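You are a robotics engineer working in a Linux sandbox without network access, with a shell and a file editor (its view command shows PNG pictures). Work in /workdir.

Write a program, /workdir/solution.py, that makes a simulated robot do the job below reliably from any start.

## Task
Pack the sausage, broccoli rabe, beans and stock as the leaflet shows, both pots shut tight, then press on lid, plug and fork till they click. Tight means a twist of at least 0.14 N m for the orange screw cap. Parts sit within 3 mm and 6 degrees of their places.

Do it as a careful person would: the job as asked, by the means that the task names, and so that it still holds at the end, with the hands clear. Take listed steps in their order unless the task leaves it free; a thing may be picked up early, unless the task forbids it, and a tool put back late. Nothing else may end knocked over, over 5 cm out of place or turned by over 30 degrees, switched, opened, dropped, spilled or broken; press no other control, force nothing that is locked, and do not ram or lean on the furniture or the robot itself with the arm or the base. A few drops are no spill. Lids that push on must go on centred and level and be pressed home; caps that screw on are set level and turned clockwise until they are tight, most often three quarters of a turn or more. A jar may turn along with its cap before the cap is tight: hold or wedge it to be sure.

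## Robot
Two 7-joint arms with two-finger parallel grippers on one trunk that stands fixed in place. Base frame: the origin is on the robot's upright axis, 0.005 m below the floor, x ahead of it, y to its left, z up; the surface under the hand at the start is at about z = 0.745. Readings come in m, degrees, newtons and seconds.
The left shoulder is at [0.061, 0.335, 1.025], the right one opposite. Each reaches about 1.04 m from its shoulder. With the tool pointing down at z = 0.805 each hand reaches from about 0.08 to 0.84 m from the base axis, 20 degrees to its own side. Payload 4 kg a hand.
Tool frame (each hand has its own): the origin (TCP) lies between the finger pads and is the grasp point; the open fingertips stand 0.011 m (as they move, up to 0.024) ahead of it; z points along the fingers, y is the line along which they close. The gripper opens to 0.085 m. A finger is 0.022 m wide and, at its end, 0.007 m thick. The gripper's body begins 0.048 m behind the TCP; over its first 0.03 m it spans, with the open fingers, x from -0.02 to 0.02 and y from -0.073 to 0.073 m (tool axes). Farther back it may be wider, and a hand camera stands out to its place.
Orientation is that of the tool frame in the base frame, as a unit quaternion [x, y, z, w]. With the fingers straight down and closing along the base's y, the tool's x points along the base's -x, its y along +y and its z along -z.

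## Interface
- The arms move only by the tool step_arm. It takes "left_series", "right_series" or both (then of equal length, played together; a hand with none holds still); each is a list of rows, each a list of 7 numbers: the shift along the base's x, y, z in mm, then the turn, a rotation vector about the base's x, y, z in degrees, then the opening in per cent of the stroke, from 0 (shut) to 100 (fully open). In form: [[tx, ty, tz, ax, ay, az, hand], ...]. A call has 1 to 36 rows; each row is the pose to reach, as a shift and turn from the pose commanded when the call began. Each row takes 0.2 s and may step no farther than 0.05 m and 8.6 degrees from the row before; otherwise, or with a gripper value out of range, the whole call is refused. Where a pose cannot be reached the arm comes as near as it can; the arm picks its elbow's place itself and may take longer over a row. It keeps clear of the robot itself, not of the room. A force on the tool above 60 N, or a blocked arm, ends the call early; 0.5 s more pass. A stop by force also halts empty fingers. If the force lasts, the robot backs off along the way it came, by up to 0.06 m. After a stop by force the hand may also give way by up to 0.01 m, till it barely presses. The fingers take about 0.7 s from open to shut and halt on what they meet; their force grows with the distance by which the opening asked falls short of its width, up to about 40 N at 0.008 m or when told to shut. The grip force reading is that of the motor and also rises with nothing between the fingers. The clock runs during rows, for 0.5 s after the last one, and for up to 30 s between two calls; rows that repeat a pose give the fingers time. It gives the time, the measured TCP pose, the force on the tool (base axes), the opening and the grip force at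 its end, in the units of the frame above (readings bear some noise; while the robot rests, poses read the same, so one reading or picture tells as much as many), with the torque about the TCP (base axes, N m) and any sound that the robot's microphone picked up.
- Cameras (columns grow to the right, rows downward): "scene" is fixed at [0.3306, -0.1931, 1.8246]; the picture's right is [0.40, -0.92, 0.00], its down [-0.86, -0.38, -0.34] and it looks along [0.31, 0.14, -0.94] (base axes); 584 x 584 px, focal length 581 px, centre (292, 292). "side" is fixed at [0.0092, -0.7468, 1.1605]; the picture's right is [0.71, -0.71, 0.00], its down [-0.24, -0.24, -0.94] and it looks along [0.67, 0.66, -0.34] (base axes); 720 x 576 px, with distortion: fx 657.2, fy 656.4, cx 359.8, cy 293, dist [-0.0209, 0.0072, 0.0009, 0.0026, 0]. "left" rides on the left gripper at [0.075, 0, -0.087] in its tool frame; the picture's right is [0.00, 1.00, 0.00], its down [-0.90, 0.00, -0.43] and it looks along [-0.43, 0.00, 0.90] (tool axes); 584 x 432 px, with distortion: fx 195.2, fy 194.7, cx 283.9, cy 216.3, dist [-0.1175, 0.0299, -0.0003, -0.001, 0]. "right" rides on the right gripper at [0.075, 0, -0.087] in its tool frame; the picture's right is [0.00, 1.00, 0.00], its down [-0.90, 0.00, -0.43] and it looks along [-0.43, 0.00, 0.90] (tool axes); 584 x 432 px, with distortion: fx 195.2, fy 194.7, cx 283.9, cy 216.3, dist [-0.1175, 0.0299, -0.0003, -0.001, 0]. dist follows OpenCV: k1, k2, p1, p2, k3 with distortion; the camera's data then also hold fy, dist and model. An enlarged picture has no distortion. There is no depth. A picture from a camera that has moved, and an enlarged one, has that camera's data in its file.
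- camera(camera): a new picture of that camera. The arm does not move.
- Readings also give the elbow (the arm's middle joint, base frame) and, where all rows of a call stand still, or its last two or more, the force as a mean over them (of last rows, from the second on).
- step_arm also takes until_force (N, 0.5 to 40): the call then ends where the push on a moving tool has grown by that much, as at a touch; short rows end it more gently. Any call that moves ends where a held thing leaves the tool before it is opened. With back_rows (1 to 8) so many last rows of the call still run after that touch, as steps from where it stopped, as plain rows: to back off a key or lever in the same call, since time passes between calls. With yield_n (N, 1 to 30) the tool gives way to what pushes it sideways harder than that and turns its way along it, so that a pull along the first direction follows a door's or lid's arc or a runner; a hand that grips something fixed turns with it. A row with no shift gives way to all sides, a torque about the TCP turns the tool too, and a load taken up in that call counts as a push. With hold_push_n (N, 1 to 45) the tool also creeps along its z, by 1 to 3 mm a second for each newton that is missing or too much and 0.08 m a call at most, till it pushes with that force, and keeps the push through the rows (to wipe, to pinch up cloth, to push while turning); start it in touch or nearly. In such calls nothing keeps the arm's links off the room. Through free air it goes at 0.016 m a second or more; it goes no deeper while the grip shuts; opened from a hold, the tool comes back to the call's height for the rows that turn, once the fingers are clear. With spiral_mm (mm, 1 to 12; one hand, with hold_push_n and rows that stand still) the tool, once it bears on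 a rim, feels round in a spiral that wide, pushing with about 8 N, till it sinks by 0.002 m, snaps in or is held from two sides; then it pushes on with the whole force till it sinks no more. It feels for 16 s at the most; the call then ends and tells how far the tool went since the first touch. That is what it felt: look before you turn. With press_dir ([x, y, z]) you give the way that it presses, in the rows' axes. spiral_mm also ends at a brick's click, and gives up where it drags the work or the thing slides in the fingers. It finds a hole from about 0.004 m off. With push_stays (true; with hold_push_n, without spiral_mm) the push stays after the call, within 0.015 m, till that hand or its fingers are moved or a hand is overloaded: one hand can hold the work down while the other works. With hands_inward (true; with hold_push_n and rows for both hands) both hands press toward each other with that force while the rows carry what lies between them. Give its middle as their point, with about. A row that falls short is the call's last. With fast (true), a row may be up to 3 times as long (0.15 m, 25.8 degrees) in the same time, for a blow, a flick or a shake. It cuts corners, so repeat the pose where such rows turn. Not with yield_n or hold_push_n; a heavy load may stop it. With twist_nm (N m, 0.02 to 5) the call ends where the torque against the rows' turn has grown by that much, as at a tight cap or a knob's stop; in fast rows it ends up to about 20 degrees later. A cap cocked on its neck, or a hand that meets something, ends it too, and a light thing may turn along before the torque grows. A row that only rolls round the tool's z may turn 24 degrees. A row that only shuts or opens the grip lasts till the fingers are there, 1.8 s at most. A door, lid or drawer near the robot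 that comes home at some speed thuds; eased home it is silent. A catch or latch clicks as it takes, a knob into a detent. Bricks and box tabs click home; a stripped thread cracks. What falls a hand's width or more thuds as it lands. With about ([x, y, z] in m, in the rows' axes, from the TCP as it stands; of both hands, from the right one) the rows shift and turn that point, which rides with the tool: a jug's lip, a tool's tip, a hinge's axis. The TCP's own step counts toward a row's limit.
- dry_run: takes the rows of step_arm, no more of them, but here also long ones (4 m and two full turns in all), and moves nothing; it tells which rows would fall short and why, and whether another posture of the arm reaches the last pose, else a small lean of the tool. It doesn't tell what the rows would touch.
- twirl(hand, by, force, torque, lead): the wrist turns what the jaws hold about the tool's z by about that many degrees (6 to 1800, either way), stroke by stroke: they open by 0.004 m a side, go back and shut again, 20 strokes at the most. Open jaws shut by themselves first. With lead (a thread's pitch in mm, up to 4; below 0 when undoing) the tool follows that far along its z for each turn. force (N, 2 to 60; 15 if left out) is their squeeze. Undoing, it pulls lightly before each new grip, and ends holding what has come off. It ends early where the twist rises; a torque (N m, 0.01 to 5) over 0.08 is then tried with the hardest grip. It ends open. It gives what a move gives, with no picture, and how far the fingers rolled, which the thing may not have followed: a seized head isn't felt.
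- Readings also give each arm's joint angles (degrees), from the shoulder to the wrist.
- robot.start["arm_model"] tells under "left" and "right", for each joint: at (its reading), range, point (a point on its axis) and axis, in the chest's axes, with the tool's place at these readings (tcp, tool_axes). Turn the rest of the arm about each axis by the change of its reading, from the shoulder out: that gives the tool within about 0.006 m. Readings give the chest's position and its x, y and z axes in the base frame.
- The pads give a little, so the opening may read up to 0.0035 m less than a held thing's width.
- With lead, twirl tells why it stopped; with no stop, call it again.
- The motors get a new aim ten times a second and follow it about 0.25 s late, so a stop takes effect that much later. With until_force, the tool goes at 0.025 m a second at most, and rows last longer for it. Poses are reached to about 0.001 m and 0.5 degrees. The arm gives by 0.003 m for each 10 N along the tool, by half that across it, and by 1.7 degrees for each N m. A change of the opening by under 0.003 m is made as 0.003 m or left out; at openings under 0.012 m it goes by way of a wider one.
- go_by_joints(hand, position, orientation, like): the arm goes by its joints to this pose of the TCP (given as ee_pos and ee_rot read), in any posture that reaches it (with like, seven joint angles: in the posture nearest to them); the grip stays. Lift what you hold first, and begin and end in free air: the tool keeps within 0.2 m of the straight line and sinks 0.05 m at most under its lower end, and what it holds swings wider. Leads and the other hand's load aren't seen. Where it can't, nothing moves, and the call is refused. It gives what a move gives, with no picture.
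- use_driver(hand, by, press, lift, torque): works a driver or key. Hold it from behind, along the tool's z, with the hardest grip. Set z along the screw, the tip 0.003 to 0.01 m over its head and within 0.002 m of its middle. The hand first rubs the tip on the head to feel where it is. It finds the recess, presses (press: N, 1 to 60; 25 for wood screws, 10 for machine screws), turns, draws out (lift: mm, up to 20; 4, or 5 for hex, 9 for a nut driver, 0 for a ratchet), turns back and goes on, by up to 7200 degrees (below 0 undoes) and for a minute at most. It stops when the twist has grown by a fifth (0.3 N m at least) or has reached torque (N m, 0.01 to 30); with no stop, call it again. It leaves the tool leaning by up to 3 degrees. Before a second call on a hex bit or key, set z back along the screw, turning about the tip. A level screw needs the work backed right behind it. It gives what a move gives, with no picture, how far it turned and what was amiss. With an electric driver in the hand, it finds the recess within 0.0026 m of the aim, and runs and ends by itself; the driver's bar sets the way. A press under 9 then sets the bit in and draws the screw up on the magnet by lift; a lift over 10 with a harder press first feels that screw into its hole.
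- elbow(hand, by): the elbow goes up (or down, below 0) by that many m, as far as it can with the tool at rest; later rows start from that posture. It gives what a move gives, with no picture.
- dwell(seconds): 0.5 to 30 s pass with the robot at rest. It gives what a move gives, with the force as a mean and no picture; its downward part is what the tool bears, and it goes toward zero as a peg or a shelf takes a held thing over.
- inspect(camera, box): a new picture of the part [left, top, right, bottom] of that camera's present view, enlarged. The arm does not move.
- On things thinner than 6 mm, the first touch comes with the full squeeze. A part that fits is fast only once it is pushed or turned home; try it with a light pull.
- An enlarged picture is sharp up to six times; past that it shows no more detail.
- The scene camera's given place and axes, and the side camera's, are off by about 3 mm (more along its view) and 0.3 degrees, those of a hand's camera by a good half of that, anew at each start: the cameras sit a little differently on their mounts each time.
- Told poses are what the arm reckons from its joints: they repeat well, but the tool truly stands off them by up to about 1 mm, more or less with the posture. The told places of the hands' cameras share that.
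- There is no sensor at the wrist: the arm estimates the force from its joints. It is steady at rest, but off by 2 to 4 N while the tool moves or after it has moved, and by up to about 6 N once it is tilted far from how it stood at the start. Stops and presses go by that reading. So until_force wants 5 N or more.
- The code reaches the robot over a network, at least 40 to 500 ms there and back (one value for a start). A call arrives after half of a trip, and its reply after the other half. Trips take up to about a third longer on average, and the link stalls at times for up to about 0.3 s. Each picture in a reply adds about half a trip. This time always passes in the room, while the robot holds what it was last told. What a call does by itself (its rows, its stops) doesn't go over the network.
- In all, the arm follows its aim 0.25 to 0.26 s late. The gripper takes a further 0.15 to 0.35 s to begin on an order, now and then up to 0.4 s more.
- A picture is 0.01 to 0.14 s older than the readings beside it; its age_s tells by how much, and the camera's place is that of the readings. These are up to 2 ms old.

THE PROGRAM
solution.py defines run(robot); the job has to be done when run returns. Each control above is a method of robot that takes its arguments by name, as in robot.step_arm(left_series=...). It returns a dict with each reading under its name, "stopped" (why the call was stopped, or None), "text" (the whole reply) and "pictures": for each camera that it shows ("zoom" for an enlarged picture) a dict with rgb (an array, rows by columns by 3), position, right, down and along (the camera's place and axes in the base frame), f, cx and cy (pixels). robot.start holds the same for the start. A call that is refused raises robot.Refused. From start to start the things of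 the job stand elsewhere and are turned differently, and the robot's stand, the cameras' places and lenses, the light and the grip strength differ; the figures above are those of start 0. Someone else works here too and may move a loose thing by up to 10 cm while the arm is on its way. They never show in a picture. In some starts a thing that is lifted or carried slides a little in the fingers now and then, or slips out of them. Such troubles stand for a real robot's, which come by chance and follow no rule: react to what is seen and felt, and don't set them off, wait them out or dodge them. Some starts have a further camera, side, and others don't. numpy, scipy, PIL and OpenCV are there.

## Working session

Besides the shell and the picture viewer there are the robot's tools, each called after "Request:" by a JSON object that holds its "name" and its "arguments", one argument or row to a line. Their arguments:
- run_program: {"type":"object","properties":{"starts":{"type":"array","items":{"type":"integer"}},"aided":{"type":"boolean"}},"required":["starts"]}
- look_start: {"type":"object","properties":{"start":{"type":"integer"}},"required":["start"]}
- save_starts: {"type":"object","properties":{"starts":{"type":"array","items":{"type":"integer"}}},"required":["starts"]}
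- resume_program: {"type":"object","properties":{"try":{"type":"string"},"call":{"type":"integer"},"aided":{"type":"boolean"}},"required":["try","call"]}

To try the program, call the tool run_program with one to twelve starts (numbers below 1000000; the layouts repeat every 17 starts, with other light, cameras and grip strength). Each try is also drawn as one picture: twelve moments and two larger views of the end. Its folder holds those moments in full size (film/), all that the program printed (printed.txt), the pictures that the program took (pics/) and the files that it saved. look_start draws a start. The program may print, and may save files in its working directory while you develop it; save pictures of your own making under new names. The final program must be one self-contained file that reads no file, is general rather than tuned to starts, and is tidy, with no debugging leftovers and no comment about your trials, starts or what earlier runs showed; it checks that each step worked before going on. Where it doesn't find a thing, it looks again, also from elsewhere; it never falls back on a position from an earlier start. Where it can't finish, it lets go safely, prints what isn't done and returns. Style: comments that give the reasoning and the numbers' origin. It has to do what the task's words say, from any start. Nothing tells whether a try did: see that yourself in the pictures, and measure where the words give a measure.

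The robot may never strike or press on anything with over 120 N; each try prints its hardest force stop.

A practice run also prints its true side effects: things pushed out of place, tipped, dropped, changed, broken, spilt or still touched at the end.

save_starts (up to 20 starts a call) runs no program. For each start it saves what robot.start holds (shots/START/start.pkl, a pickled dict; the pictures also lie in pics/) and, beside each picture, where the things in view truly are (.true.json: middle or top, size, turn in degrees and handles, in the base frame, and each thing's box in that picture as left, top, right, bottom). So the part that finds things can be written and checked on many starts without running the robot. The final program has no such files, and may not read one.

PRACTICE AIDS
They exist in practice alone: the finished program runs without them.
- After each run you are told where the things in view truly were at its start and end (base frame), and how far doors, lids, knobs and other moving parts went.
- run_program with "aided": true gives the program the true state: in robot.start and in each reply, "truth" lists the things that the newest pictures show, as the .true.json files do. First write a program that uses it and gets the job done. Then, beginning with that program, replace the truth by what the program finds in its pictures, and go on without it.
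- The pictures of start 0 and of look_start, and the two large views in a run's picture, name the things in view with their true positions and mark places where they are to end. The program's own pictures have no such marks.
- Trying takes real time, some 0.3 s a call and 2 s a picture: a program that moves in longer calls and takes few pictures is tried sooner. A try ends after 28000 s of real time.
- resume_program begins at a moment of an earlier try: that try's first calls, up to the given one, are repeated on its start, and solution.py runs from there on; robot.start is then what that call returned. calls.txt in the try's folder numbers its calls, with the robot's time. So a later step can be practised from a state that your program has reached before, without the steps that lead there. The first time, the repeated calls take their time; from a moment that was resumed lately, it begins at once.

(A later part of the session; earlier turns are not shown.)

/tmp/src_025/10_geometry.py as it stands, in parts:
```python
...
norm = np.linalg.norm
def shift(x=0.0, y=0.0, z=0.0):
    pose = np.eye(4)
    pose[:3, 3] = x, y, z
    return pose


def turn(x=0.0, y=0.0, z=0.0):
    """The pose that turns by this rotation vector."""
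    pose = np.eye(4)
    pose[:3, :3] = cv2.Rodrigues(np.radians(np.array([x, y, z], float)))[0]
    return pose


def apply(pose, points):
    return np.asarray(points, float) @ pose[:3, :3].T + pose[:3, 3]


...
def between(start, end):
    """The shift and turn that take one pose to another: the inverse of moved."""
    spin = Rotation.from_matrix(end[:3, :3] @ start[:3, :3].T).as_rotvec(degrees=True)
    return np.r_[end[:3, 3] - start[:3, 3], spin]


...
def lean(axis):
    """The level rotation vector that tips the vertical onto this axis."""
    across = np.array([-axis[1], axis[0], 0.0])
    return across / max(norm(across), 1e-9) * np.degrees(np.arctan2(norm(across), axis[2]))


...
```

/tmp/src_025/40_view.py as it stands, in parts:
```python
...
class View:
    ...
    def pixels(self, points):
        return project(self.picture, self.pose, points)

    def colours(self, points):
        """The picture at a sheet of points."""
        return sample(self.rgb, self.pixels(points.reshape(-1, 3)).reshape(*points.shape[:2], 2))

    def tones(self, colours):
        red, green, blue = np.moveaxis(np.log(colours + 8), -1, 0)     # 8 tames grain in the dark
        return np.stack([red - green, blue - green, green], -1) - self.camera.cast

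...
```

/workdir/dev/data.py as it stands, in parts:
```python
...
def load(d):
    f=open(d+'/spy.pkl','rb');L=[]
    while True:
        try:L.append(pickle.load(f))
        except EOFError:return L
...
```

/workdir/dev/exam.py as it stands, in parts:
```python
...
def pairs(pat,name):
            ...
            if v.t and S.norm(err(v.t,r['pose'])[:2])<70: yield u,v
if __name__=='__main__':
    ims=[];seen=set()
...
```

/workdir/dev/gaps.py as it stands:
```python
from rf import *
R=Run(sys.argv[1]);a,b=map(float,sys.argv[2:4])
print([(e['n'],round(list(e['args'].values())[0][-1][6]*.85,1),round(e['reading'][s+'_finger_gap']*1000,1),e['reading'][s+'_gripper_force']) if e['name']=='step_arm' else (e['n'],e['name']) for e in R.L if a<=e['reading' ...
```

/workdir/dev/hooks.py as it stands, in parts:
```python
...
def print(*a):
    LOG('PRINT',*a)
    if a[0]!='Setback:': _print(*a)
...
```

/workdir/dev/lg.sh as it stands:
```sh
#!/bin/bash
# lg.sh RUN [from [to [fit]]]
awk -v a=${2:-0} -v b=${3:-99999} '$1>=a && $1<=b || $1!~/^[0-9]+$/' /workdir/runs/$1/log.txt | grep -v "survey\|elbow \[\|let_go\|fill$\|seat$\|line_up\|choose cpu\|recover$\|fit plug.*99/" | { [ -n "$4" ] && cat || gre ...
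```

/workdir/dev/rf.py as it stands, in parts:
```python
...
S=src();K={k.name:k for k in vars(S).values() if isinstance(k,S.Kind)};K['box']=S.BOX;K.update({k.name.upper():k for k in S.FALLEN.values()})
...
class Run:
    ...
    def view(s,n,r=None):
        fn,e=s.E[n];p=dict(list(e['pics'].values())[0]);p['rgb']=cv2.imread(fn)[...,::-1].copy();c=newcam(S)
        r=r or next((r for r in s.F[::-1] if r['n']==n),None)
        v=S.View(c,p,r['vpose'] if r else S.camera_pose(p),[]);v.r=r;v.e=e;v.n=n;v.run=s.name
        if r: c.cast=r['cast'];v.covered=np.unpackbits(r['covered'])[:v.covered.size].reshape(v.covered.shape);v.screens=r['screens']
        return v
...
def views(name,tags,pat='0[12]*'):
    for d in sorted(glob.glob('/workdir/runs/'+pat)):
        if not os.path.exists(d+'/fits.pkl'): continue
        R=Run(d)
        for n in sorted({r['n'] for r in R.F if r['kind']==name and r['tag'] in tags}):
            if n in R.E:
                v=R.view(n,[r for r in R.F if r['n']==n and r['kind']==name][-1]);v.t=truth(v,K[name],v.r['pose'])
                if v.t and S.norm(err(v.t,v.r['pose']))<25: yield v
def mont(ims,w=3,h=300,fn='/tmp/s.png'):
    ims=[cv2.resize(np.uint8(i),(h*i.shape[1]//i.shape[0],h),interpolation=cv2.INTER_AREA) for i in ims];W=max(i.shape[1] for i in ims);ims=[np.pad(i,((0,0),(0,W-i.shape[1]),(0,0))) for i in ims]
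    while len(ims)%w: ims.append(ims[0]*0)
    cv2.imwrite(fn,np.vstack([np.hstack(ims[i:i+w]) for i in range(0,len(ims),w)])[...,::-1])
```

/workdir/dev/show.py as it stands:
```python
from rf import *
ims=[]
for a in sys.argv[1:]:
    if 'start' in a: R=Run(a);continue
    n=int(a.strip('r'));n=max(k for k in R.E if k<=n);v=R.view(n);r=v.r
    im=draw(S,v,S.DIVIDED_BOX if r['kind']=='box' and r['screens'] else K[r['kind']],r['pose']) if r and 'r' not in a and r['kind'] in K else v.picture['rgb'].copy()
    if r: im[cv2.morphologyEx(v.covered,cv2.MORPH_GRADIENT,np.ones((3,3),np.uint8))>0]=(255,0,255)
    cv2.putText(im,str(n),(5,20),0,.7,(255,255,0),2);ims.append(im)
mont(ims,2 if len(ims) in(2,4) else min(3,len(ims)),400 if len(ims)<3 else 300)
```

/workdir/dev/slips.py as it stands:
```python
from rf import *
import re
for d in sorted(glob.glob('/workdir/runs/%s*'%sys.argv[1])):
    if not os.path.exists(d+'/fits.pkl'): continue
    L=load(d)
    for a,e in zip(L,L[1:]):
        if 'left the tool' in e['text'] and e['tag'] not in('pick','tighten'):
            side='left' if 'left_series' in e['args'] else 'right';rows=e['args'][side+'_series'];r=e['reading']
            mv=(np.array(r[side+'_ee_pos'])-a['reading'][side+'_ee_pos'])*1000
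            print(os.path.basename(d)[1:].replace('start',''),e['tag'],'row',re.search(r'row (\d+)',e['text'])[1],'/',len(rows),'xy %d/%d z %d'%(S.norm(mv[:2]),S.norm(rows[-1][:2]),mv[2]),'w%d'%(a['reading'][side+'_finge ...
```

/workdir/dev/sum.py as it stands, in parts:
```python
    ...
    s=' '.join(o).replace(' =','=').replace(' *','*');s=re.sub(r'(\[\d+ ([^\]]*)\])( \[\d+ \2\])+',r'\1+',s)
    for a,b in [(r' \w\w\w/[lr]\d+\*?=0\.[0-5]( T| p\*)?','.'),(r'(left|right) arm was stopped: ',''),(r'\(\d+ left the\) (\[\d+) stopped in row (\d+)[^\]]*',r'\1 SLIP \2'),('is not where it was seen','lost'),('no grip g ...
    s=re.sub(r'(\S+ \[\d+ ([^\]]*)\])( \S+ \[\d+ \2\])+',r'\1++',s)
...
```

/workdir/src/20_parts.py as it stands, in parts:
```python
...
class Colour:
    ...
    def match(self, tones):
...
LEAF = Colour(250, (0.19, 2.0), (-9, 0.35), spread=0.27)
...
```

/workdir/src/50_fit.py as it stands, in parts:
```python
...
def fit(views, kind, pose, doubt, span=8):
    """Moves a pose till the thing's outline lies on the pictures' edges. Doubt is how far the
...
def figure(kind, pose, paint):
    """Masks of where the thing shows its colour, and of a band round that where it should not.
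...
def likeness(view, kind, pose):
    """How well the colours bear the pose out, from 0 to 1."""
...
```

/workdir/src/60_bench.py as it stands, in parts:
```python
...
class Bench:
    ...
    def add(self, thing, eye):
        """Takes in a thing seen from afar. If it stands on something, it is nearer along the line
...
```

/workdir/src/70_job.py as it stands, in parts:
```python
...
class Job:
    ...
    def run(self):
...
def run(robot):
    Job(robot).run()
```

```bash
cd /workdir/dev && sed -i "s/('is not where it was seen','lost')/('is not where it was seen','lost'),('does not show in its place','notshown'),('does not go into its place','nogo'),('a soft thud','thud'),('( k)+',' k')/" sum.py && python sum.py 027 | cut -c1-900; python slips.py 027
```

```text
200 (L13) div/l3=0.1.. sau/r13 >. sau/r20 >.. bro/r16 (472 left the) (474 left the)=0.5 bro/r15 >..... box/l3 [803 box lid has been moved] E:box(z-1 e0 t0/0)... [1020 JUDGE 16]
201 (L14) div/r3=0.0.......... gre/r2 [634 SLIP 10] k E:gre(z0 e2 t5/0). box/l28 >.. for/r9 (882 thud) [882 stopped in row 12 (right hand): held ] k E:for(z0 e1 t0/0). [996 JUDGE 16]
202 (L15) div/l1=0.1.... bro/l2 (294 left the) [300 SLIP 5] k E:bro(z0 e2 t0/0) bro/l2 (370 left the)=0.3 bro/r5 (420 left the) (424 left the) (429 left the) [431 jaws missed bro] k bro/r5 (452 thud) (478 left the) (481 left the) [490 SLIP 19] k E:bro(z5 e0 t0/0) bro/l9 (554 left the) (556 left the)=0.6 k SWEEP k [671 bro nowhere] k SWEEP k [777 bro nowhere] k SWEEP k [884 bro nowhere] k SWEEP k [991 bro nowhere] k SWEEP k [1097 bro nowhere] k SWEEP k [1203 bro nowhere] k SWEEP k [1308 bro nowhere] k SWEEP k [1414 bro nowhere] k SWEEP k [1520 bro nowhere] NOTDONE [1526 JUDGE 16 brocc[-2.5, -0.6, -0.0] y0 t0 bro bea sto gre ora box plu for]
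203 (L16) div/l2=0.0... sau/r23 >.. bro/r7 [394 bro has been moved] E:bro(z11 e0 t0/0). bro/r15 >... gre/l4=0.6 p*.... [925 JUDGE 16]
204 (L0) div/r2=0.1.. sau/r11 ? E:sau(z12 e1 t0/0).. E:bro(z1 e4 t0/32) bro/r7 > bro/r1=0.9 E:bro(z5 e1 t0/0) DRAG [369 nogrip bro] E:bro(z5 e1 t0/0) bro/r9 >. bro/r11=1.5 E:bro(z5 e2 t0/0) DRAG [537 nogrip bro] E:bro(z5 e2 t0/0) DRAG [580 nogrip bro] E:bro(z4 e1 t0/0)... gre/r2 [798 SLIP 11] k E:gre(z12 e1 t0/0)..=0.4 p*.. NOTDONE [1038 JUDGE 16 brocc[3.3, -3.1, -0.0] y0 t0 brocc[-1.9, 1.2, -0.0] y0 t0]
205 (L1) div/l5=0.1.. sau/r15 >.. E:bro(z11 e1 t0/0) bro/r7 [389 SLIP 12] k E:BRO(z0 e3 t90/103) bro/r12 > bro/l2 [487 bro lost] E:bro(z0 e1 t0/0) bro/l2 (527 left the)=0.1 bro/r14 > bro/l4 (621 left the)=0.2 BRO/r30 ? BRO/r20 > BRO/l21 >....=0.4 T.. p p* E:PLU(z0 e2 t99/98) PLU/l14 > PLU/r19 >.. [1408 JUDGE 16 sausa[0.7, 2.4, 0.5] y0 t12]
206 (L2) div/l1=0.1. sau/l5=0.6 sau/l7 [197 SLIP 11] k E:sau(z39 e1 t56/56)... bro/r1 (386 left the)=0.1..... box/l1*=0.6.. [817 JUDGE 16]
207 (L3) div/r1=0.1. sau/r5 [175 sau lost]+ k. k. k SWEEP k E:sau(z-0 e125 t0/0) DRAG E:sau(z0 e125 t0/0) DRAG E:sau(z5 e125 t15/0) sau/r19 [565 jaws missed sau] k SWEEP k [637 sau lost] k SWEEP k [704 sau lost] k SWEEP k [770 sau lost] k SWEEP k [841 sau lost] k SWEEP k [930 sau lost] NOTDONE [935 JUDGE 16 bro sau bro bro bea sto gre ora box plu for]
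208 (L4) div/l3=0.1. SLIDE.... bro/r15 >. bro/l20 >... ora/l2 [681 orange cap has been moved] [707 orange cap lost]+ k SWEEP k [780 orange cap lost] k SWEEP k [828 orange cap lost] k SWEEP k [924 orange cap lost] k SWEEP k [1019 orange cap lost] k SWEEP k [1145 orange cap nowhere] k SWEEP k [1268 orange cap nowhere] k SWEEP k [1389 orange cap nowhere] NOTDONE [1396 JUDGE 16 sausa[-1.0, -2.0, 0.5] y0 t90 gre ora box plu for]
209 (L5) div/l3=0.1... sau/r26 >.. bro/r7 (445 left the)=0.0 bro/r15=0.6... (707 left the) T.... [942 JUDGE 16 brocc[-0.8, 2.0, -0.0] y0 t0]
210 (L6) div/l1=0.0..... bro/l1 (377 left the) (379 left the)=0.2........ [829 JUDGE 16]
211 (L7) div/l2=0.1..... bro/l3 [326 bro has been moved] E:bro(z-0 e1 t0/0) bro/l2 [383 SLIP 16] k E:BRO(z5 e1 t90/103) BRO/l19 >. bro/r12 (533 left the)=0.2..... p p*.. [949 JUDGE 16 brocc[0.2, 1.0, -0.0] y0 t180]
27_201 line_up row 10 / 16 xy 140/283 z 68 w56 | 27_201 line_up row 12 / 21 xy 180/402 z 92 w14 | 27_202 line_up row 5 / 20 xy 3/420 z 67 w35 | 27_202 line_up row 19 / 19 xy 418/418 z 67 w34 | 27_204 line_up row 11 / 16 xy 183/255 z 66 w56 | 27_205 line_up row 12 / 18 xy 129/222 z 57 w36 | 27_206 line_up row 11 / 17 xy 194/297 z 55 w23 | 27_211 line_up row 16 / 18 xy 385/387 z 67 w36 | 
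```

```bash
cd /workdir/dev && ./lg.sh 027_start207 175 215 fit | grep -v "span 16\|span 8" | head -14; ./lg.sh 027_start208 681 710 fit | grep -v "span 16" | head -14; python gaps.py 027_start202 416 436; ./lg.sh 027_start202 416 453 | cut -c1-250 | head -9
```

```text
 175 PRINT Setback: the sausage is not where it was seen
 181 fit rate box #110 like 0.88 sup 0.67 score 1.03 err [0.8 -0.7 -0.6] tilt 0/0
 181 fit rate sausage #111 like 0.25 sup 0.14 score 0.16 err [317.2 -219.8 -12.5] yaw 53 tilt 0/0
 181 fit rate sausage #112 like 0.24 sup 0.08 score 0.14 err [293.7 -233.9 -12.5] yaw 5 tilt 0/0
 181 fit rate sausage #113 like 0.43 sup 0.92 score 0.61 err [4.7 -6.7 -12.5] tilt 0/0
 181 fit rate sausage #114 like 0.18 sup 0.36 score 0.16 err [-132.1 42.7 -0.5] yaw -26 tilt 0/0
 181 examine sausage [555.1 -273.0 752.0]
 193 PRINT Setback: the sausage is not where it was seen
 200 fit rate box #123 like 0.88 sup 0.67 score 1.03 err [0.8 -0.7 -0.6] tilt 0/0
 200 fit rate sausage #124 like 0.27 sup 0.08 score 0.16 err [306.1 -234.3 -12.5] yaw 6 tilt 0/0
 200 fit rate sausage #125 like 0.43 sup 0.91 score 0.61 err [4.6 -6.7 -12.5] tilt 0/0
 200 fit rate sausage #126 like 0.47 sup 0.38 score 0.42 err [343.4 -235.2 -12.5] yaw -1 tilt 0/0
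 200 fit rate sausage #127 like 0.18 sup 0.14 score 0.11 err [-131.6 46.5 -0.5] yaw -31 tilt 0/0
 200 fit rate sausage #128 like 0.21 sup 0.07 score 0.12 err [281.9 -230.4 -12.5] yaw 24 tilt 0/0
 681 lower -> True [0.1 -0.4 -0.1 -0.1 -0.2 -0.2] F [0.4 -1.0 1.5] gap 65.7
 681 fit orange cap #325 1 span 4 sup 0 d [-0.1 -0.3 0 0 0 0] err [6.1 91.9 -0.1] tilt 0/0
 681 PRINT Setback: the orange cap has been moved
 692 fit rate box #330 like 0.67 sup 0.76 score 0.84 err [1.1 0.1 0.3] tilt 0/0
 692 fit rate orange cap #331 like 0.94 sup 0.83 score 1.25 err [1.4 0.7 -0.2] tilt 0/0
 692 examine orange cap [534.4 83.7 739.3]
 707 fit orange cap #337 1 span 8 sup 0.78 d [-0.2 1.4 -0.5 0 0 -0.8] err [0.3 -0.9 -0.7] tilt 0/0
 707 fit orange cap #337 1 span 8 sup 0.77 d [-1.2 -1.6 -0.5 0 0 0] err [0.3 -0.9 -0.7] tilt 0/0
 707 fit orange cap #337 1 span 8 sup 0.3 d [-0.3 -1.6 -0.2 0 0 -0.9] err [0.1 -1.9 17.7] tilt 0/0
 707 fit orange cap #337 1 span 8 sup 0.24 d [0.9 -2.2 -0.1 0 0 -0.1] err [-0.7 1.5 35.8] tilt 0/0
 707 fit orange cap #337 1 span 8 sup 0.18 d [0.8 -1.8 -0.1 0 0 -0.4] err [1.2 3.9 55.8] tilt 0/0
 707 PRINT Setback: the orange cap is not where it was seen
[(242, 62.0, 61.9, 0.1), (243, 'inspect'), (244, 62.0, 61.9, 0.1), (245, 35.0, 38.4, 1.5), (246, 35.0, 35.3, 0.9), (247, 42.0, 42.6, 0.0), (248, 33.8, 36.5, 0.1), (249, 33.8, 33.8, 2.1), (250, 42.0, 42.2, 0.0), (251, 32.6, 35.7, 0.0), (252, 32.6, 33.4, 3.0), (253, 32.6, 33.4, 3.2), (254, 32.6, 33.4, 2.9)]
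 416 lower -> True [-0.3 0.7 -0.2 0.1 -0.2 -0.2] F [-0.1 0.1 -0.1] gap 61.9
 418 lower -> True [-0.2 0.6 -0.1 0.1 -0.1 -0.3] F [0.5 0.2 -0.3] gap 61.9
 420 #245 step_arm ['stopped in row 3 (right hand): the held thing left the tool']
 424 #248 step_arm ['stopped in row 3 (right hand): the held thing left the tool']
 429 #251 step_arm ['stopped in row 3 (right hand): the held thing left the tool']
 431 PRINT Setback: the jaws missed the broccoli rabe
 440 peek
 449 pick ===== broccoli rabe right cost 5.12 [5.5 713.9 781.9 -1.0 -9.9 -5.9] [38.5 754.4 786.2 2.2 -9.7 12.9]
 452 #265 step_arm ['heard: thud']
```

```bash
cd /workdir/dev && python show.py 027_start207 119 027_start208 337 027_start202 243 027_start205 $(grep -A12 "===== BROCC" ../runs/027_start205/log.txt | grep -m1 -o "#[0-9]*" | tr -d '#'); ./lg.sh 027_start205 389 420 fit | grep -v "span 8\|rate" | head -14
```

```text
 389 #208 step_arm ['stopped in row 12 (right hand): the held thing left the tool']
 389 PRINT Setback: the right arm was stopped: stopped in row 12 (right hand): the held thing left the tool; the commanded pose is now the m
 390 fit broccoli rabe #210 1 span 16 sup 0 d [0.1 0 -0.1 0 0 0] err [-35.7 48.2 62.2] tilt 1/103
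 392 peek
 404 examine BROCCOLI RABE [777.5 -77.9 730.5]
 416 fit broccoli rabe #226 2 span 16 sup 0.62 d [-1.4 2.2 8.2 0 0 -3.7] err [-1.0 -1.7 2.7] tilt 0/103
 416 fit broccoli rabe #226 2 span 16 sup 0.64 d [1.5 0.7 -8.5 0 0 0.4] err [-1.1 -2.1 4.0] tilt 0/103
 416 fit broccoli rabe #226 2 span 16 sup 0.63 d [4.1 -1.1 -25.7 0 0 0.8] err [-1.1 -2.4 4.9] tilt 0/103
 416 fit broccoli rabe #226 2 span 16 sup 0.17 d [0.6 -0.5 -4.7 0 0 0.8] err [-7.2 0.2 45.9] tilt 0/103
 416 fit BROCCOLI RABE #226 2 span 16 sup 0.65 d [-0.6 1.1 4.4 0 0 -0.8] err [-0.5 1.3 4.0] tilt 90/103
 416 fit BROCCOLI RABE #226 2 span 16 sup 0.65 d [-0.6 1.1 4.5 0 0 -0.9] err [-0.5 1.3 4.0] tilt 90/103
 416 fit BROCCOLI RABE #226 2 span 16 sup 0.65 d [3.7 -3.6 -13.1 0 0 4.8] err [-0.5 1.3 4.5] tilt 90/103
 416 fit BROCCOLI RABE #226 2 span 16 sup 0.66 d [0.2 -5.0 -30.5 0 0 11.7] err [-0.5 1.3 5.0] tilt 90/103
 416 fit BROCCOLI RABE #226 2 span 16 sup 0.31 d [0.6 -1.1 -13.8 0 0 5.0] err [-0.4 6.6 41.8] tilt 90/103
```

View /tmp/s.png

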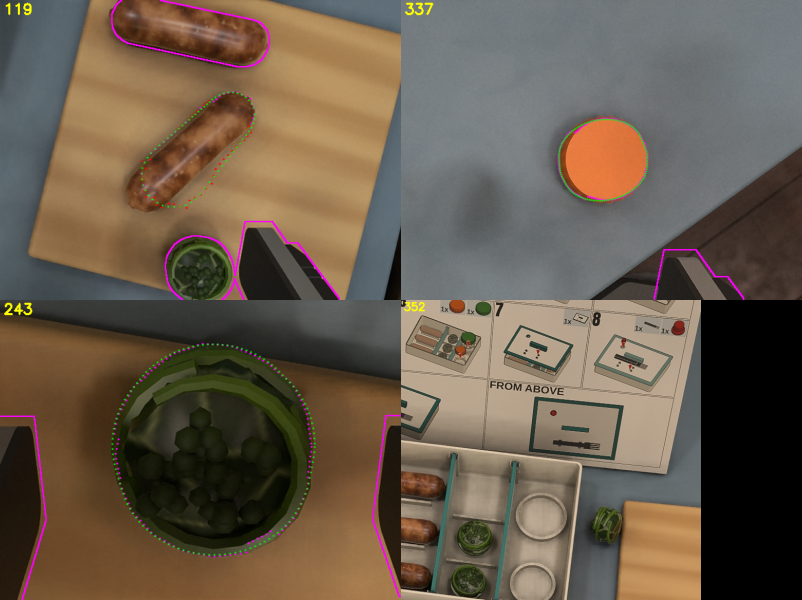

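```bash
cd /workdir/dev && ./lg.sh 027_start207 190 194 fit | grep "2 span 16" | sort -k9 -r | head -3; ./lg.sh 027_start208 700 708 fit | grep "2 span 16" | head -2; python - <<'EOF'
from exam import *
for pat,nm in(('027_start207','sau'),('027_start208','ora')):
    u,v=next(pairs(pat,nm));k=K[v.r['kind']];t=v.t;P=S.shift(*np.array(t['centre'])*1000)@S.turn(z=t['yaw'])@S.shift(z=-t['size'][2]*500)
    for w in(u,v):
        q,s=S.fit([w],k,P,S.FLAT,4);m=S.figure(k,P,w.paint)
        print(w.n,w.picture.get('age_s'),S.between(P,q),round(s,2),round(S.likeness(w,k,P),2),[np.median(w.tones(w.rgb[x]),0).round(2).tolist() for x in m])
EOF
python - <<'EOF'
import sys;sys.path.insert(0,'/workdir/dev')
from rf import *
for d in sorted(glob.glob('/workdir/runs/027*')):
    L=load(d);o=[]
    for e,f in zip(L,L[1:]):
        if e['name']=='step_arm' and e['tag']=='pick':
            s=list(e['args'])[0].split('_')[0];c=list(e['args'].values())[0][-1][6]*.85
            if 32<c<35.5 and e['reading'][s+'_finger_gap']<.04 and not(f['name']=='step_arm' and f['tag']=='pick' and abs(list(f['args'].values())[0][-1][6]*.85-c)<.1): o.append('%.0f:%.1f/%.0f'%(c,e['reading'][s+'_finger_gap']*1000,e['reading'][s+'_gripper_force']))
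    print(d[-3:],*o)
EOF
```

```text
 193 fit sausage #119 2 span 16 sup 0.93 d [-0.2 0.2 0.4 0.5 0.6 -0.1] err [1.5 0.3 -0.2] tilt 1/0
 193 fit sausage #119 2 span 16 sup 0.49 d [2.3 5.2 -5.0 -5.9 -2.9 18.3] err [8.6 1.0 -18.2] yaw -9 tilt 31/0
 193 fit sausage #119 2 span 16 sup 0.49 d [-1.1 2.5 -3.9 1.0 6.2 -15.4] err [2.4 -6.6 18.9] yaw 10 tilt 31/0
 707 fit orange cap #337 2 span 16 sup 0.81 d [-0.1 0 -0.4 0.3 0.1 1.1] err [0.2 -0.9 -1.1] tilt 0/0
 707 fit orange cap #337 2 span 16 sup 0.82 d [0.3 0.8 0.6 9.1 9.5 -5.2] err [1.5 -1.4 -0.8] tilt 36/0
117 0.029 [1.2 0.4 0.1 0.  0.  0. ] 0.98 0.08 [[0.45, -0.45, -0.36], [0.26, -0.33, 0.01]]
119 0.035 [ 1.5  0.4 -0.1  0.   0.   0.3] 0.89 0.23 [[0.46, -0.45, -0.28], [0.26, -0.34, 0.06]]
335 0.084 [ 0.  -0.8 -1.1  0.   0.   0.3] 0.82 0.94 [[0.57, -0.63, -0.03], [-0.08, 0.07, -0.14]]
337 0.102 [ 0.3 -0.9 -0.6  0.   0.  -1. ] 0.78 0.92 [[0.55, -0.55, 0.03], [-0.07, 0.06, -0.1]]
200 35:36.3/5 34:36.1/6 35:36.7/4 34:36.3/6 35:36.1/3 34:35.6/6 35:37.6/5
201 35:36.7/5 35:36.7/4 34:36.3/6 35:36.7/4 34:36.3/5
202 35:36.1/3 34:35.7/6 35:36.1/3 34:35.7/6 35:35.3/1 34:33.8/2 33:33.4/3 35:35.3/1 34:34.6/3 33:34.6/5 35:36.5/4 34:36.1/7
203 35:36.7/5 35:36.7/7 35:35.9/2 34:35.7/5 35:37.2/6
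204 35:37.2/8 35:38.0/13 35:37.2/9 35:36.7/9 35:37.2/6
205 35:36.8/5 35:37.6/7 35:36.4/4 34:36.0/9 35:38.0/14 35:36.8/5 34:36.4/11 35:37.6/10 35:37.2/10 35:36.8/8
206 35:36.3/6 35:36.7/4 34:36.3/10 35:36.7/6
207
208 35:37.2/6 35:36.9/4 34:36.3/6 35:37.5/6 35:36.3/4 34:36.0/6 35:36.9/6
209 35:37.3/5 35:36.0/4 34:35.6/6 35:36.0/2 34:35.6/7
210 35:37.1/6 35:35.1/0 34:36.0/9 35:36.8/7
211 35:37.6/9 35:36.7/9 35:37.6/12 35:36.4/7 35:36.7/5
```

```bash
cd /workdir/dev && cat > bun.py <<'EOF'
from exam import *
def crops(pat='02[6-9]'):
    seen=set()
    for u,v in pairs(pat,'bro'):
        key=(v.run,v.t['tilt']//15)
        if key in seen: continue
        seen.add(key);yield u,v
def crop(v,t,img,s=130):
    c=v.pixels(np.array([t['centre']])*1000)[0];h=26*v.picture['f']/S.norm(v.eye-np.array(t['centre'])*1000)
    return cv2.resize(cv2.getRectSubPix(np.float32(img),(int(2*h),)*2,tuple(map(float,c))),(s,s))
if __name__=='__main__':
    ims=[]
    for u,v in crops():
        if v.t['tilt']==0 and len(ims)>3 and v.n%3: continue
        T=v.tones(cv2.GaussianBlur(v.rgb,(0,0),1));hue=np.degrees(np.arctan2(T[...,1],T[...,0]))%360;st=np.hypot(T[...,0],T[...,1])
        h=cv2.applyColorMap(np.uint8(np.clip((hue-215)/55,0,1)*255),cv2.COLORMAP_JET)[...,::-1];s=cv2.applyColorMap(np.uint8(np.clip(st/1.3,0,1)*255),cv2.COLORMAP_JET)[...,::-1]
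        im=np.vstack([crop(v,v.t,x) for x in(v.rgb*1.5,h,s)]).clip(0,255);cv2.putText(im,'t%d'%v.t['tilt'],(2,14),0,.5,(255,255,0),1);ims.append(im)
    print(len(ims));mont(ims[:18],9,390)
EOF
python bun.py
```

```text
12
```

View /tmp/s.png

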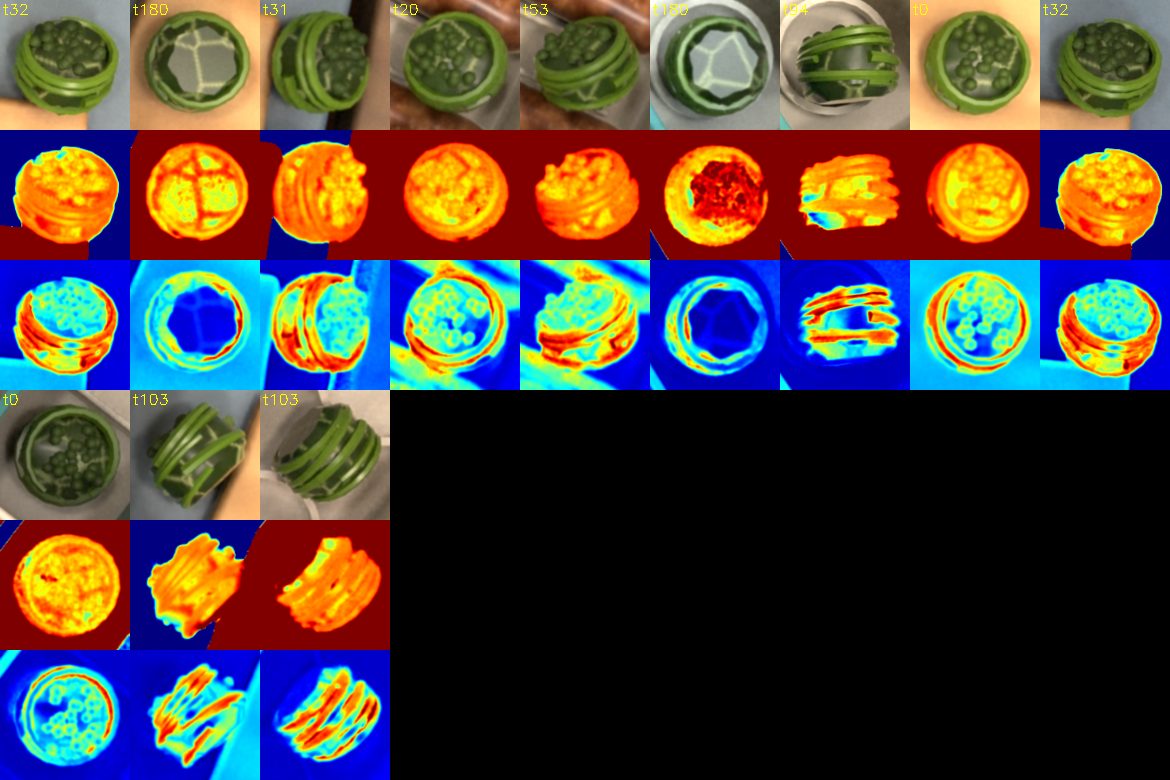

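```bash
cd /workdir/dev && ./lg.sh 027_start204 295 345 fit | grep -v "fit box\|rate" | cut -c1-125 | head -14;  ./lg.sh 027_start204 465 515 fit | grep -v "fit box\|rate" | cut -c1-125| head -14; python show.py 026_start14 $(grep "examine -> DIV" -B1 ../runs/026_start14/log.txt | grep -m1 -o "#[0-9]*" | tr -d '#')r 026_start3 $(grep "examine -> DIV" -B1 ../runs/026_start3/log.txt | grep -m1 -o "#[0-9]*" | tr -d '#')r 026_start6 211r
```

```text
 298 lower -> True [-0.3 0.1 -0.2 -0.1 0.2 0] F [0.7 -1.9 1.8] gap 61.2
 298 fit broccoli rabe #183 1 span 4 sup 0.88 d [-0.8 0 -0.5 0 0 -0.1] err [0.4 -0.1 -0.6] tilt 0/0
 298 fit broccoli rabe #183 2 span 4 sup 0.92 d [-0.5 0 -0.4 0 0 -0.1] err [0.7 -0.1 -0.5] tilt 0/0
 300 lower -> True [0.2 0.7 -0.1 -0.1 0.2 0.1] F [0.1 -2.2 1.4] gap 61.2
 302 pick -> gap 37.2 F 7.9 cost 0.17 [2.5 517.2 792.5 0 0 -4.0] drop 0
 302 set_down
 310 lower -> True [-0.1 0.1 0.1 -0.1 0.1 0.2] F [-1.1 -1.3 1.9] gap 37.2
 313 pick ===== broccoli rabe right cost 1.12 [0.5 540.0 793.3 0 0 -1.0] [22.8 624.5 785.5 0 0 11.8]
 318 fit broccoli rabe #194 1 span 8 sup 1.0 d [-2.5 0.6 -7.0 0 0 -1.7] err [-1.5 -0.4 -6.7] tilt 0/0
 318 fit broccoli rabe #194 1 span 4 sup 0.73 d [0.9 -0.6 -0.2 0 0 0.1] err [2.2 -1.0 0] tilt 0/0
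 323 lower -> True [0 -0.1 -0.2 -0.1 0 0] F [-0.1 -1.7 1.1] gap 61.2
 323 fit broccoli rabe #198 1 span 4 sup 0.98 d [-1.6 0.4 0.5 0 0 0] err [-3.1 0 -6.3] tilt 0/0
 323 fit broccoli rabe #198 2 span 4 sup 0.98 d [0.1 0 1.8 0 0 0.3] err [-1.4 -0.4 -5.0] tilt 0/0
 325 lower -> True [-0.2 0.1 0 -0.1 0 0.1] F [-0.6 -1.5 1.2] gap 61.2
 466 lower -> True [0.2 -0.1 0.3 0.1 -0.3 -0.1] F [-0.7 -0.4 1.5] gap 61.5
 468 pick -> gap 36.7 F 8.9 cost 1.52 [0.5 530.1 792.8 0 0 1.1] drop 0
 472 fit broccoli rabe #261 1 span 8 sup 0.94 d [0.4 0.1 0.7 0 0 0] err [-0.3 -0.2 0] tilt 0/0
 477 lower -> True [0.2 -0.6 -0.6 0.2 -0.1 -0.3] F [-0.1 -0.2 0.9] gap 36.7
 481 fit broccoli rabe #269 1 span 8 sup 1.0 d [-0.4 -0.1 0.2 0 0 0.1] err [-0.2 -0.1 0.7] tilt 0/0
 481 check -> 0.14 [0.2 -0.4 0.2 0 0 0.1]
 481 pick ===== broccoli rabe right cost 10.6 [0.8 728.0 782.9 -0.2 -10.0 -1.3] [18.0 715.2 794.1 2.8 -9.6 16.5]
 486 fit broccoli rabe #272 1 span 8 sup 1.0 d [-1.7 1.4 2.0 0 0 -0.5] err [-0.3 0.1 -0.7] tilt 0/18
 486 fit broccoli rabe #272 1 span 4 sup 1.0 d [0.2 0 0.4 0 0 0] err [-0.7 0.1 -2.3] tilt 0/18
 492 lower -> True [0.2 0.1 -0.4 0 0 -0.2] F [-0.8 -0.5 1.1] gap 62.0
 492 fit broccoli rabe #276 1 span 4 sup 1.0 d [-0.3 -0.4 0.1 0 0 0.2] err [-1.0 -0.4 -2.2] tilt 0/18
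 492 fit broccoli rabe #276 2 span 4 sup 1.0 d [-0.1 -0.2 0.3 0 0 0.1] err [-0.8 -0.1 -2.0] tilt 0/18
 494 lower -> True [0.3 0.2 -0.3 0 0 -0.4] F [-0.2 -1.0 0.9] gap 62.0
 496 pick -> gap 37.2 F 6.0 cost 9.63 [0.9 725.9 783.6 -0.3 -10.0 -1.7] drop 7.0
```

View /tmp/s.png

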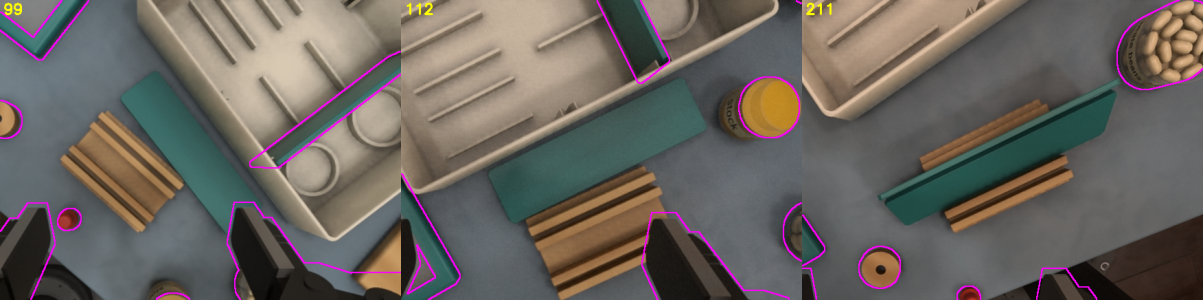

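```bash
cd /workdir/dev && cat > axis.py <<'EOF'
from exam import *
norm=S.norm
def patch(view,centre,R,step=.25):
    """sheet facing the camera through centre"""
    toward=(view.eye-centre)/norm(view.eye-centre);A=S.turn(*S.lean(toward))[:3,:3]
    a,b=np.meshgrid(*[np.arange(-R,R,step)]*2);return a,b,A,view.colours(centre+np.stack([a,b,0*a],-1)@A.T)
def axis(views,centre,sig=1.5,p=2,lo=.4):
    M=[];Wt=[]
    for v in views:
        a,b,A,c=patch(v,centre,21);T=v.tones(cv2.GaussianBlur(c,(0,0),sig));st=np.hypot(T[...,0],T[...,1])
        gb,ga=np.gradient(T[...,2]);D=norm(v.eye-centre)
        h=np.sqrt(np.maximum(19**2-a*a-b*b,0));k=1-h/D;h=np.sqrt(np.maximum(19**2-(a*a+b*b)*k*k,0))
        m=np.cross(np.stack([a*k,b*k,h],-1),np.stack([ga,gb,(ga*a+gb*b)/D],-1))
        ok=(np.hypot(a,b)<17.5)&(S.LEAF.match(T)>.5)
        if ok.sum()<50: continue
        w=np.clip(st/np.percentile(st[ok],95)-lo,0,1)**p*np.hypot(ga,gb)
        M.append((m/(norm(m,axis=-1,keepdims=True)+1e-9))[ok]@A.T);Wt.append(w[ok]/w[ok].sum())
    M=np.vstack(M);W=np.concatenate(Wt);w=W
    for _ in range(6):
        ax=np.linalg.eigh(M.T*w@M)[1][:,0];w=W/(1+(M@ax/.2)**2)
    return ax*np.sign(ax[2])
def rough(views,top):
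    o=[]
    for v in views:
        a,b,A,c=patch(v,top,8);T=v.tones(cv2.GaussianBlur(c,(0,0),1.5));st=np.hypot(T[...,0],T[...,1]);ok=np.hypot(a,b)<8
        o.append([np.percentile(np.hypot(*np.gradient(T[...,2]))[ok],35)*400,np.median(np.hypot(*np.gradient(st))[ok])*400,np.percentile(st[ok],80)*100])
    return np.mean(o,0)
if __name__=='__main__':
  seen=set()
  for u,v in pairs('02[6-9]','bro'):
    key=(v.run,v.t['tilt']//9)
    if key in seen: continue
    seen.add(key);c=np.array(v.t['centre'])*1000;ax=axis([u,v],c)
    print(v.run[-3:],v.t['tilt'],'->%.0f'%norm(S.lean(ax)),[round(np.degrees(np.arccos(abs(axis([w],c)@ax)))) for w in(u,v)],rough([u,v],c+12*ax).round(),end=' | ')
  E={}
  for v in views('broccoli rabe',('measure',),'02[5-7]*'):
    c=S.apply(v.r['pose'],[0,0,14]);ax=axis([v],c);E.setdefault(v.t['tilt'],[]).append([norm(S.lean(ax)),*rough([v],c+12*ax)])
  print()
  for t,e in sorted(E.items()): print(t,len(e),np.percentile(e,[0,50,90,100] if len(e)>4 else [0,100],axis=0).T.round().astype(int).tolist())
EOF
OMP_NUM_THREADS=1 python axis.py
```

```text
rt0 32 ->33 [1, 1] [11.  9. 62.] | rt0 180 ->4 [3, 5] [ 2.  2. 20.] | t10 31 ->24 [1, 2] [10. 10. 61.] | t10 20 ->23 [3, 2] [11. 11. 66.] | t10 36 ->39 [0, 1] [11. 10. 68.] | t10 53 ->56 [1, 1] [11. 10. 66.] | t10 56 ->60 [1, 1] [11. 10. 67.] | t13 0 ->1 [2, 2] [12. 13. 63.] | t13 180 ->1 [2, 1] [ 2.  2. 21.] | t14 0 ->2 [0, 0] [10. 13. 68.] | rt2 94 ->85 [2, 2] [ 8. 16. 93.] | rt2 102 ->89 [2, 3] [ 5.  4. 46.] | rt2 0 ->5 [1, 1] [12. 13. 64.] | rt3 0 ->4 [1, 1] [11. 11. 55.] | rt6 0 ->7 [2, 2] [12. 14. 64.] | 202 0 ->6 [3, 3] [12. 15. 70.] | 203 0 ->5 [1, 1] [12. 14. 66.] | 204 32 ->32 [0, 0] [11. 10. 63.] | 204 0 ->2 [1, 1] [13. 14. 59.] | 205 0 ->3 [3, 3] [12. 13. 57.] | 205 103 ->76 [5, 3] [ 9.  8.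 65.] | 211 0 ->4 [2, 2] [11. 14. 66.] | 211 103 ->81 [3, 4] [ 5.  7. 77.] | 
0 89 [[1, 4, 9, 13], [11, 13, 15, 17], [10, 13, 15, 17], [56, 67, 73, 78]]
18 3 [[14, 16], [12, 13], [11, 12], [68, 70]]
19 2 [[12, 13], [14, 16], [11, 12], [65, 66]]
20 2 [[20, 20], [12, 14], [11, 11], [71, 72]]
23 1 [[25, 25], [13, 13], [11, 11], [70, 70]]
27 1 [[28, 28], [13, 13], [11, 11], [66, 66]]
29 1 [[21, 21], [13, 13], [11, 11], [66, 66]]
32 4 [[33, 35], [11, 15], [10, 14], [62, 65]]
36 1 [[36, 36], [14, 14], [13, 13], [70, 70]]
42 1 [[43, 43], [14, 14], [13, 13], [69, 69]]
53 1 [[55, 55], [12, 12], [11, 11], [67, 67]]
56 1 [[57, 57], [13, 13], [11, 11], [67, 67]]
59 1 [[65, 65], [13, 13], [12, 12], [68, 68]]
61 1 [[68, 68], [11, 11], [10, 10], [66, 66]]
94 1 [[87, 87], [12, 12], [13, 13], [79, 79]]
102 4 [[79, 83], [6, 8], [2, 11], [36, 87]]
180 4 [[1, 11], [2, 3], [1, 2], [19, 38]]
```

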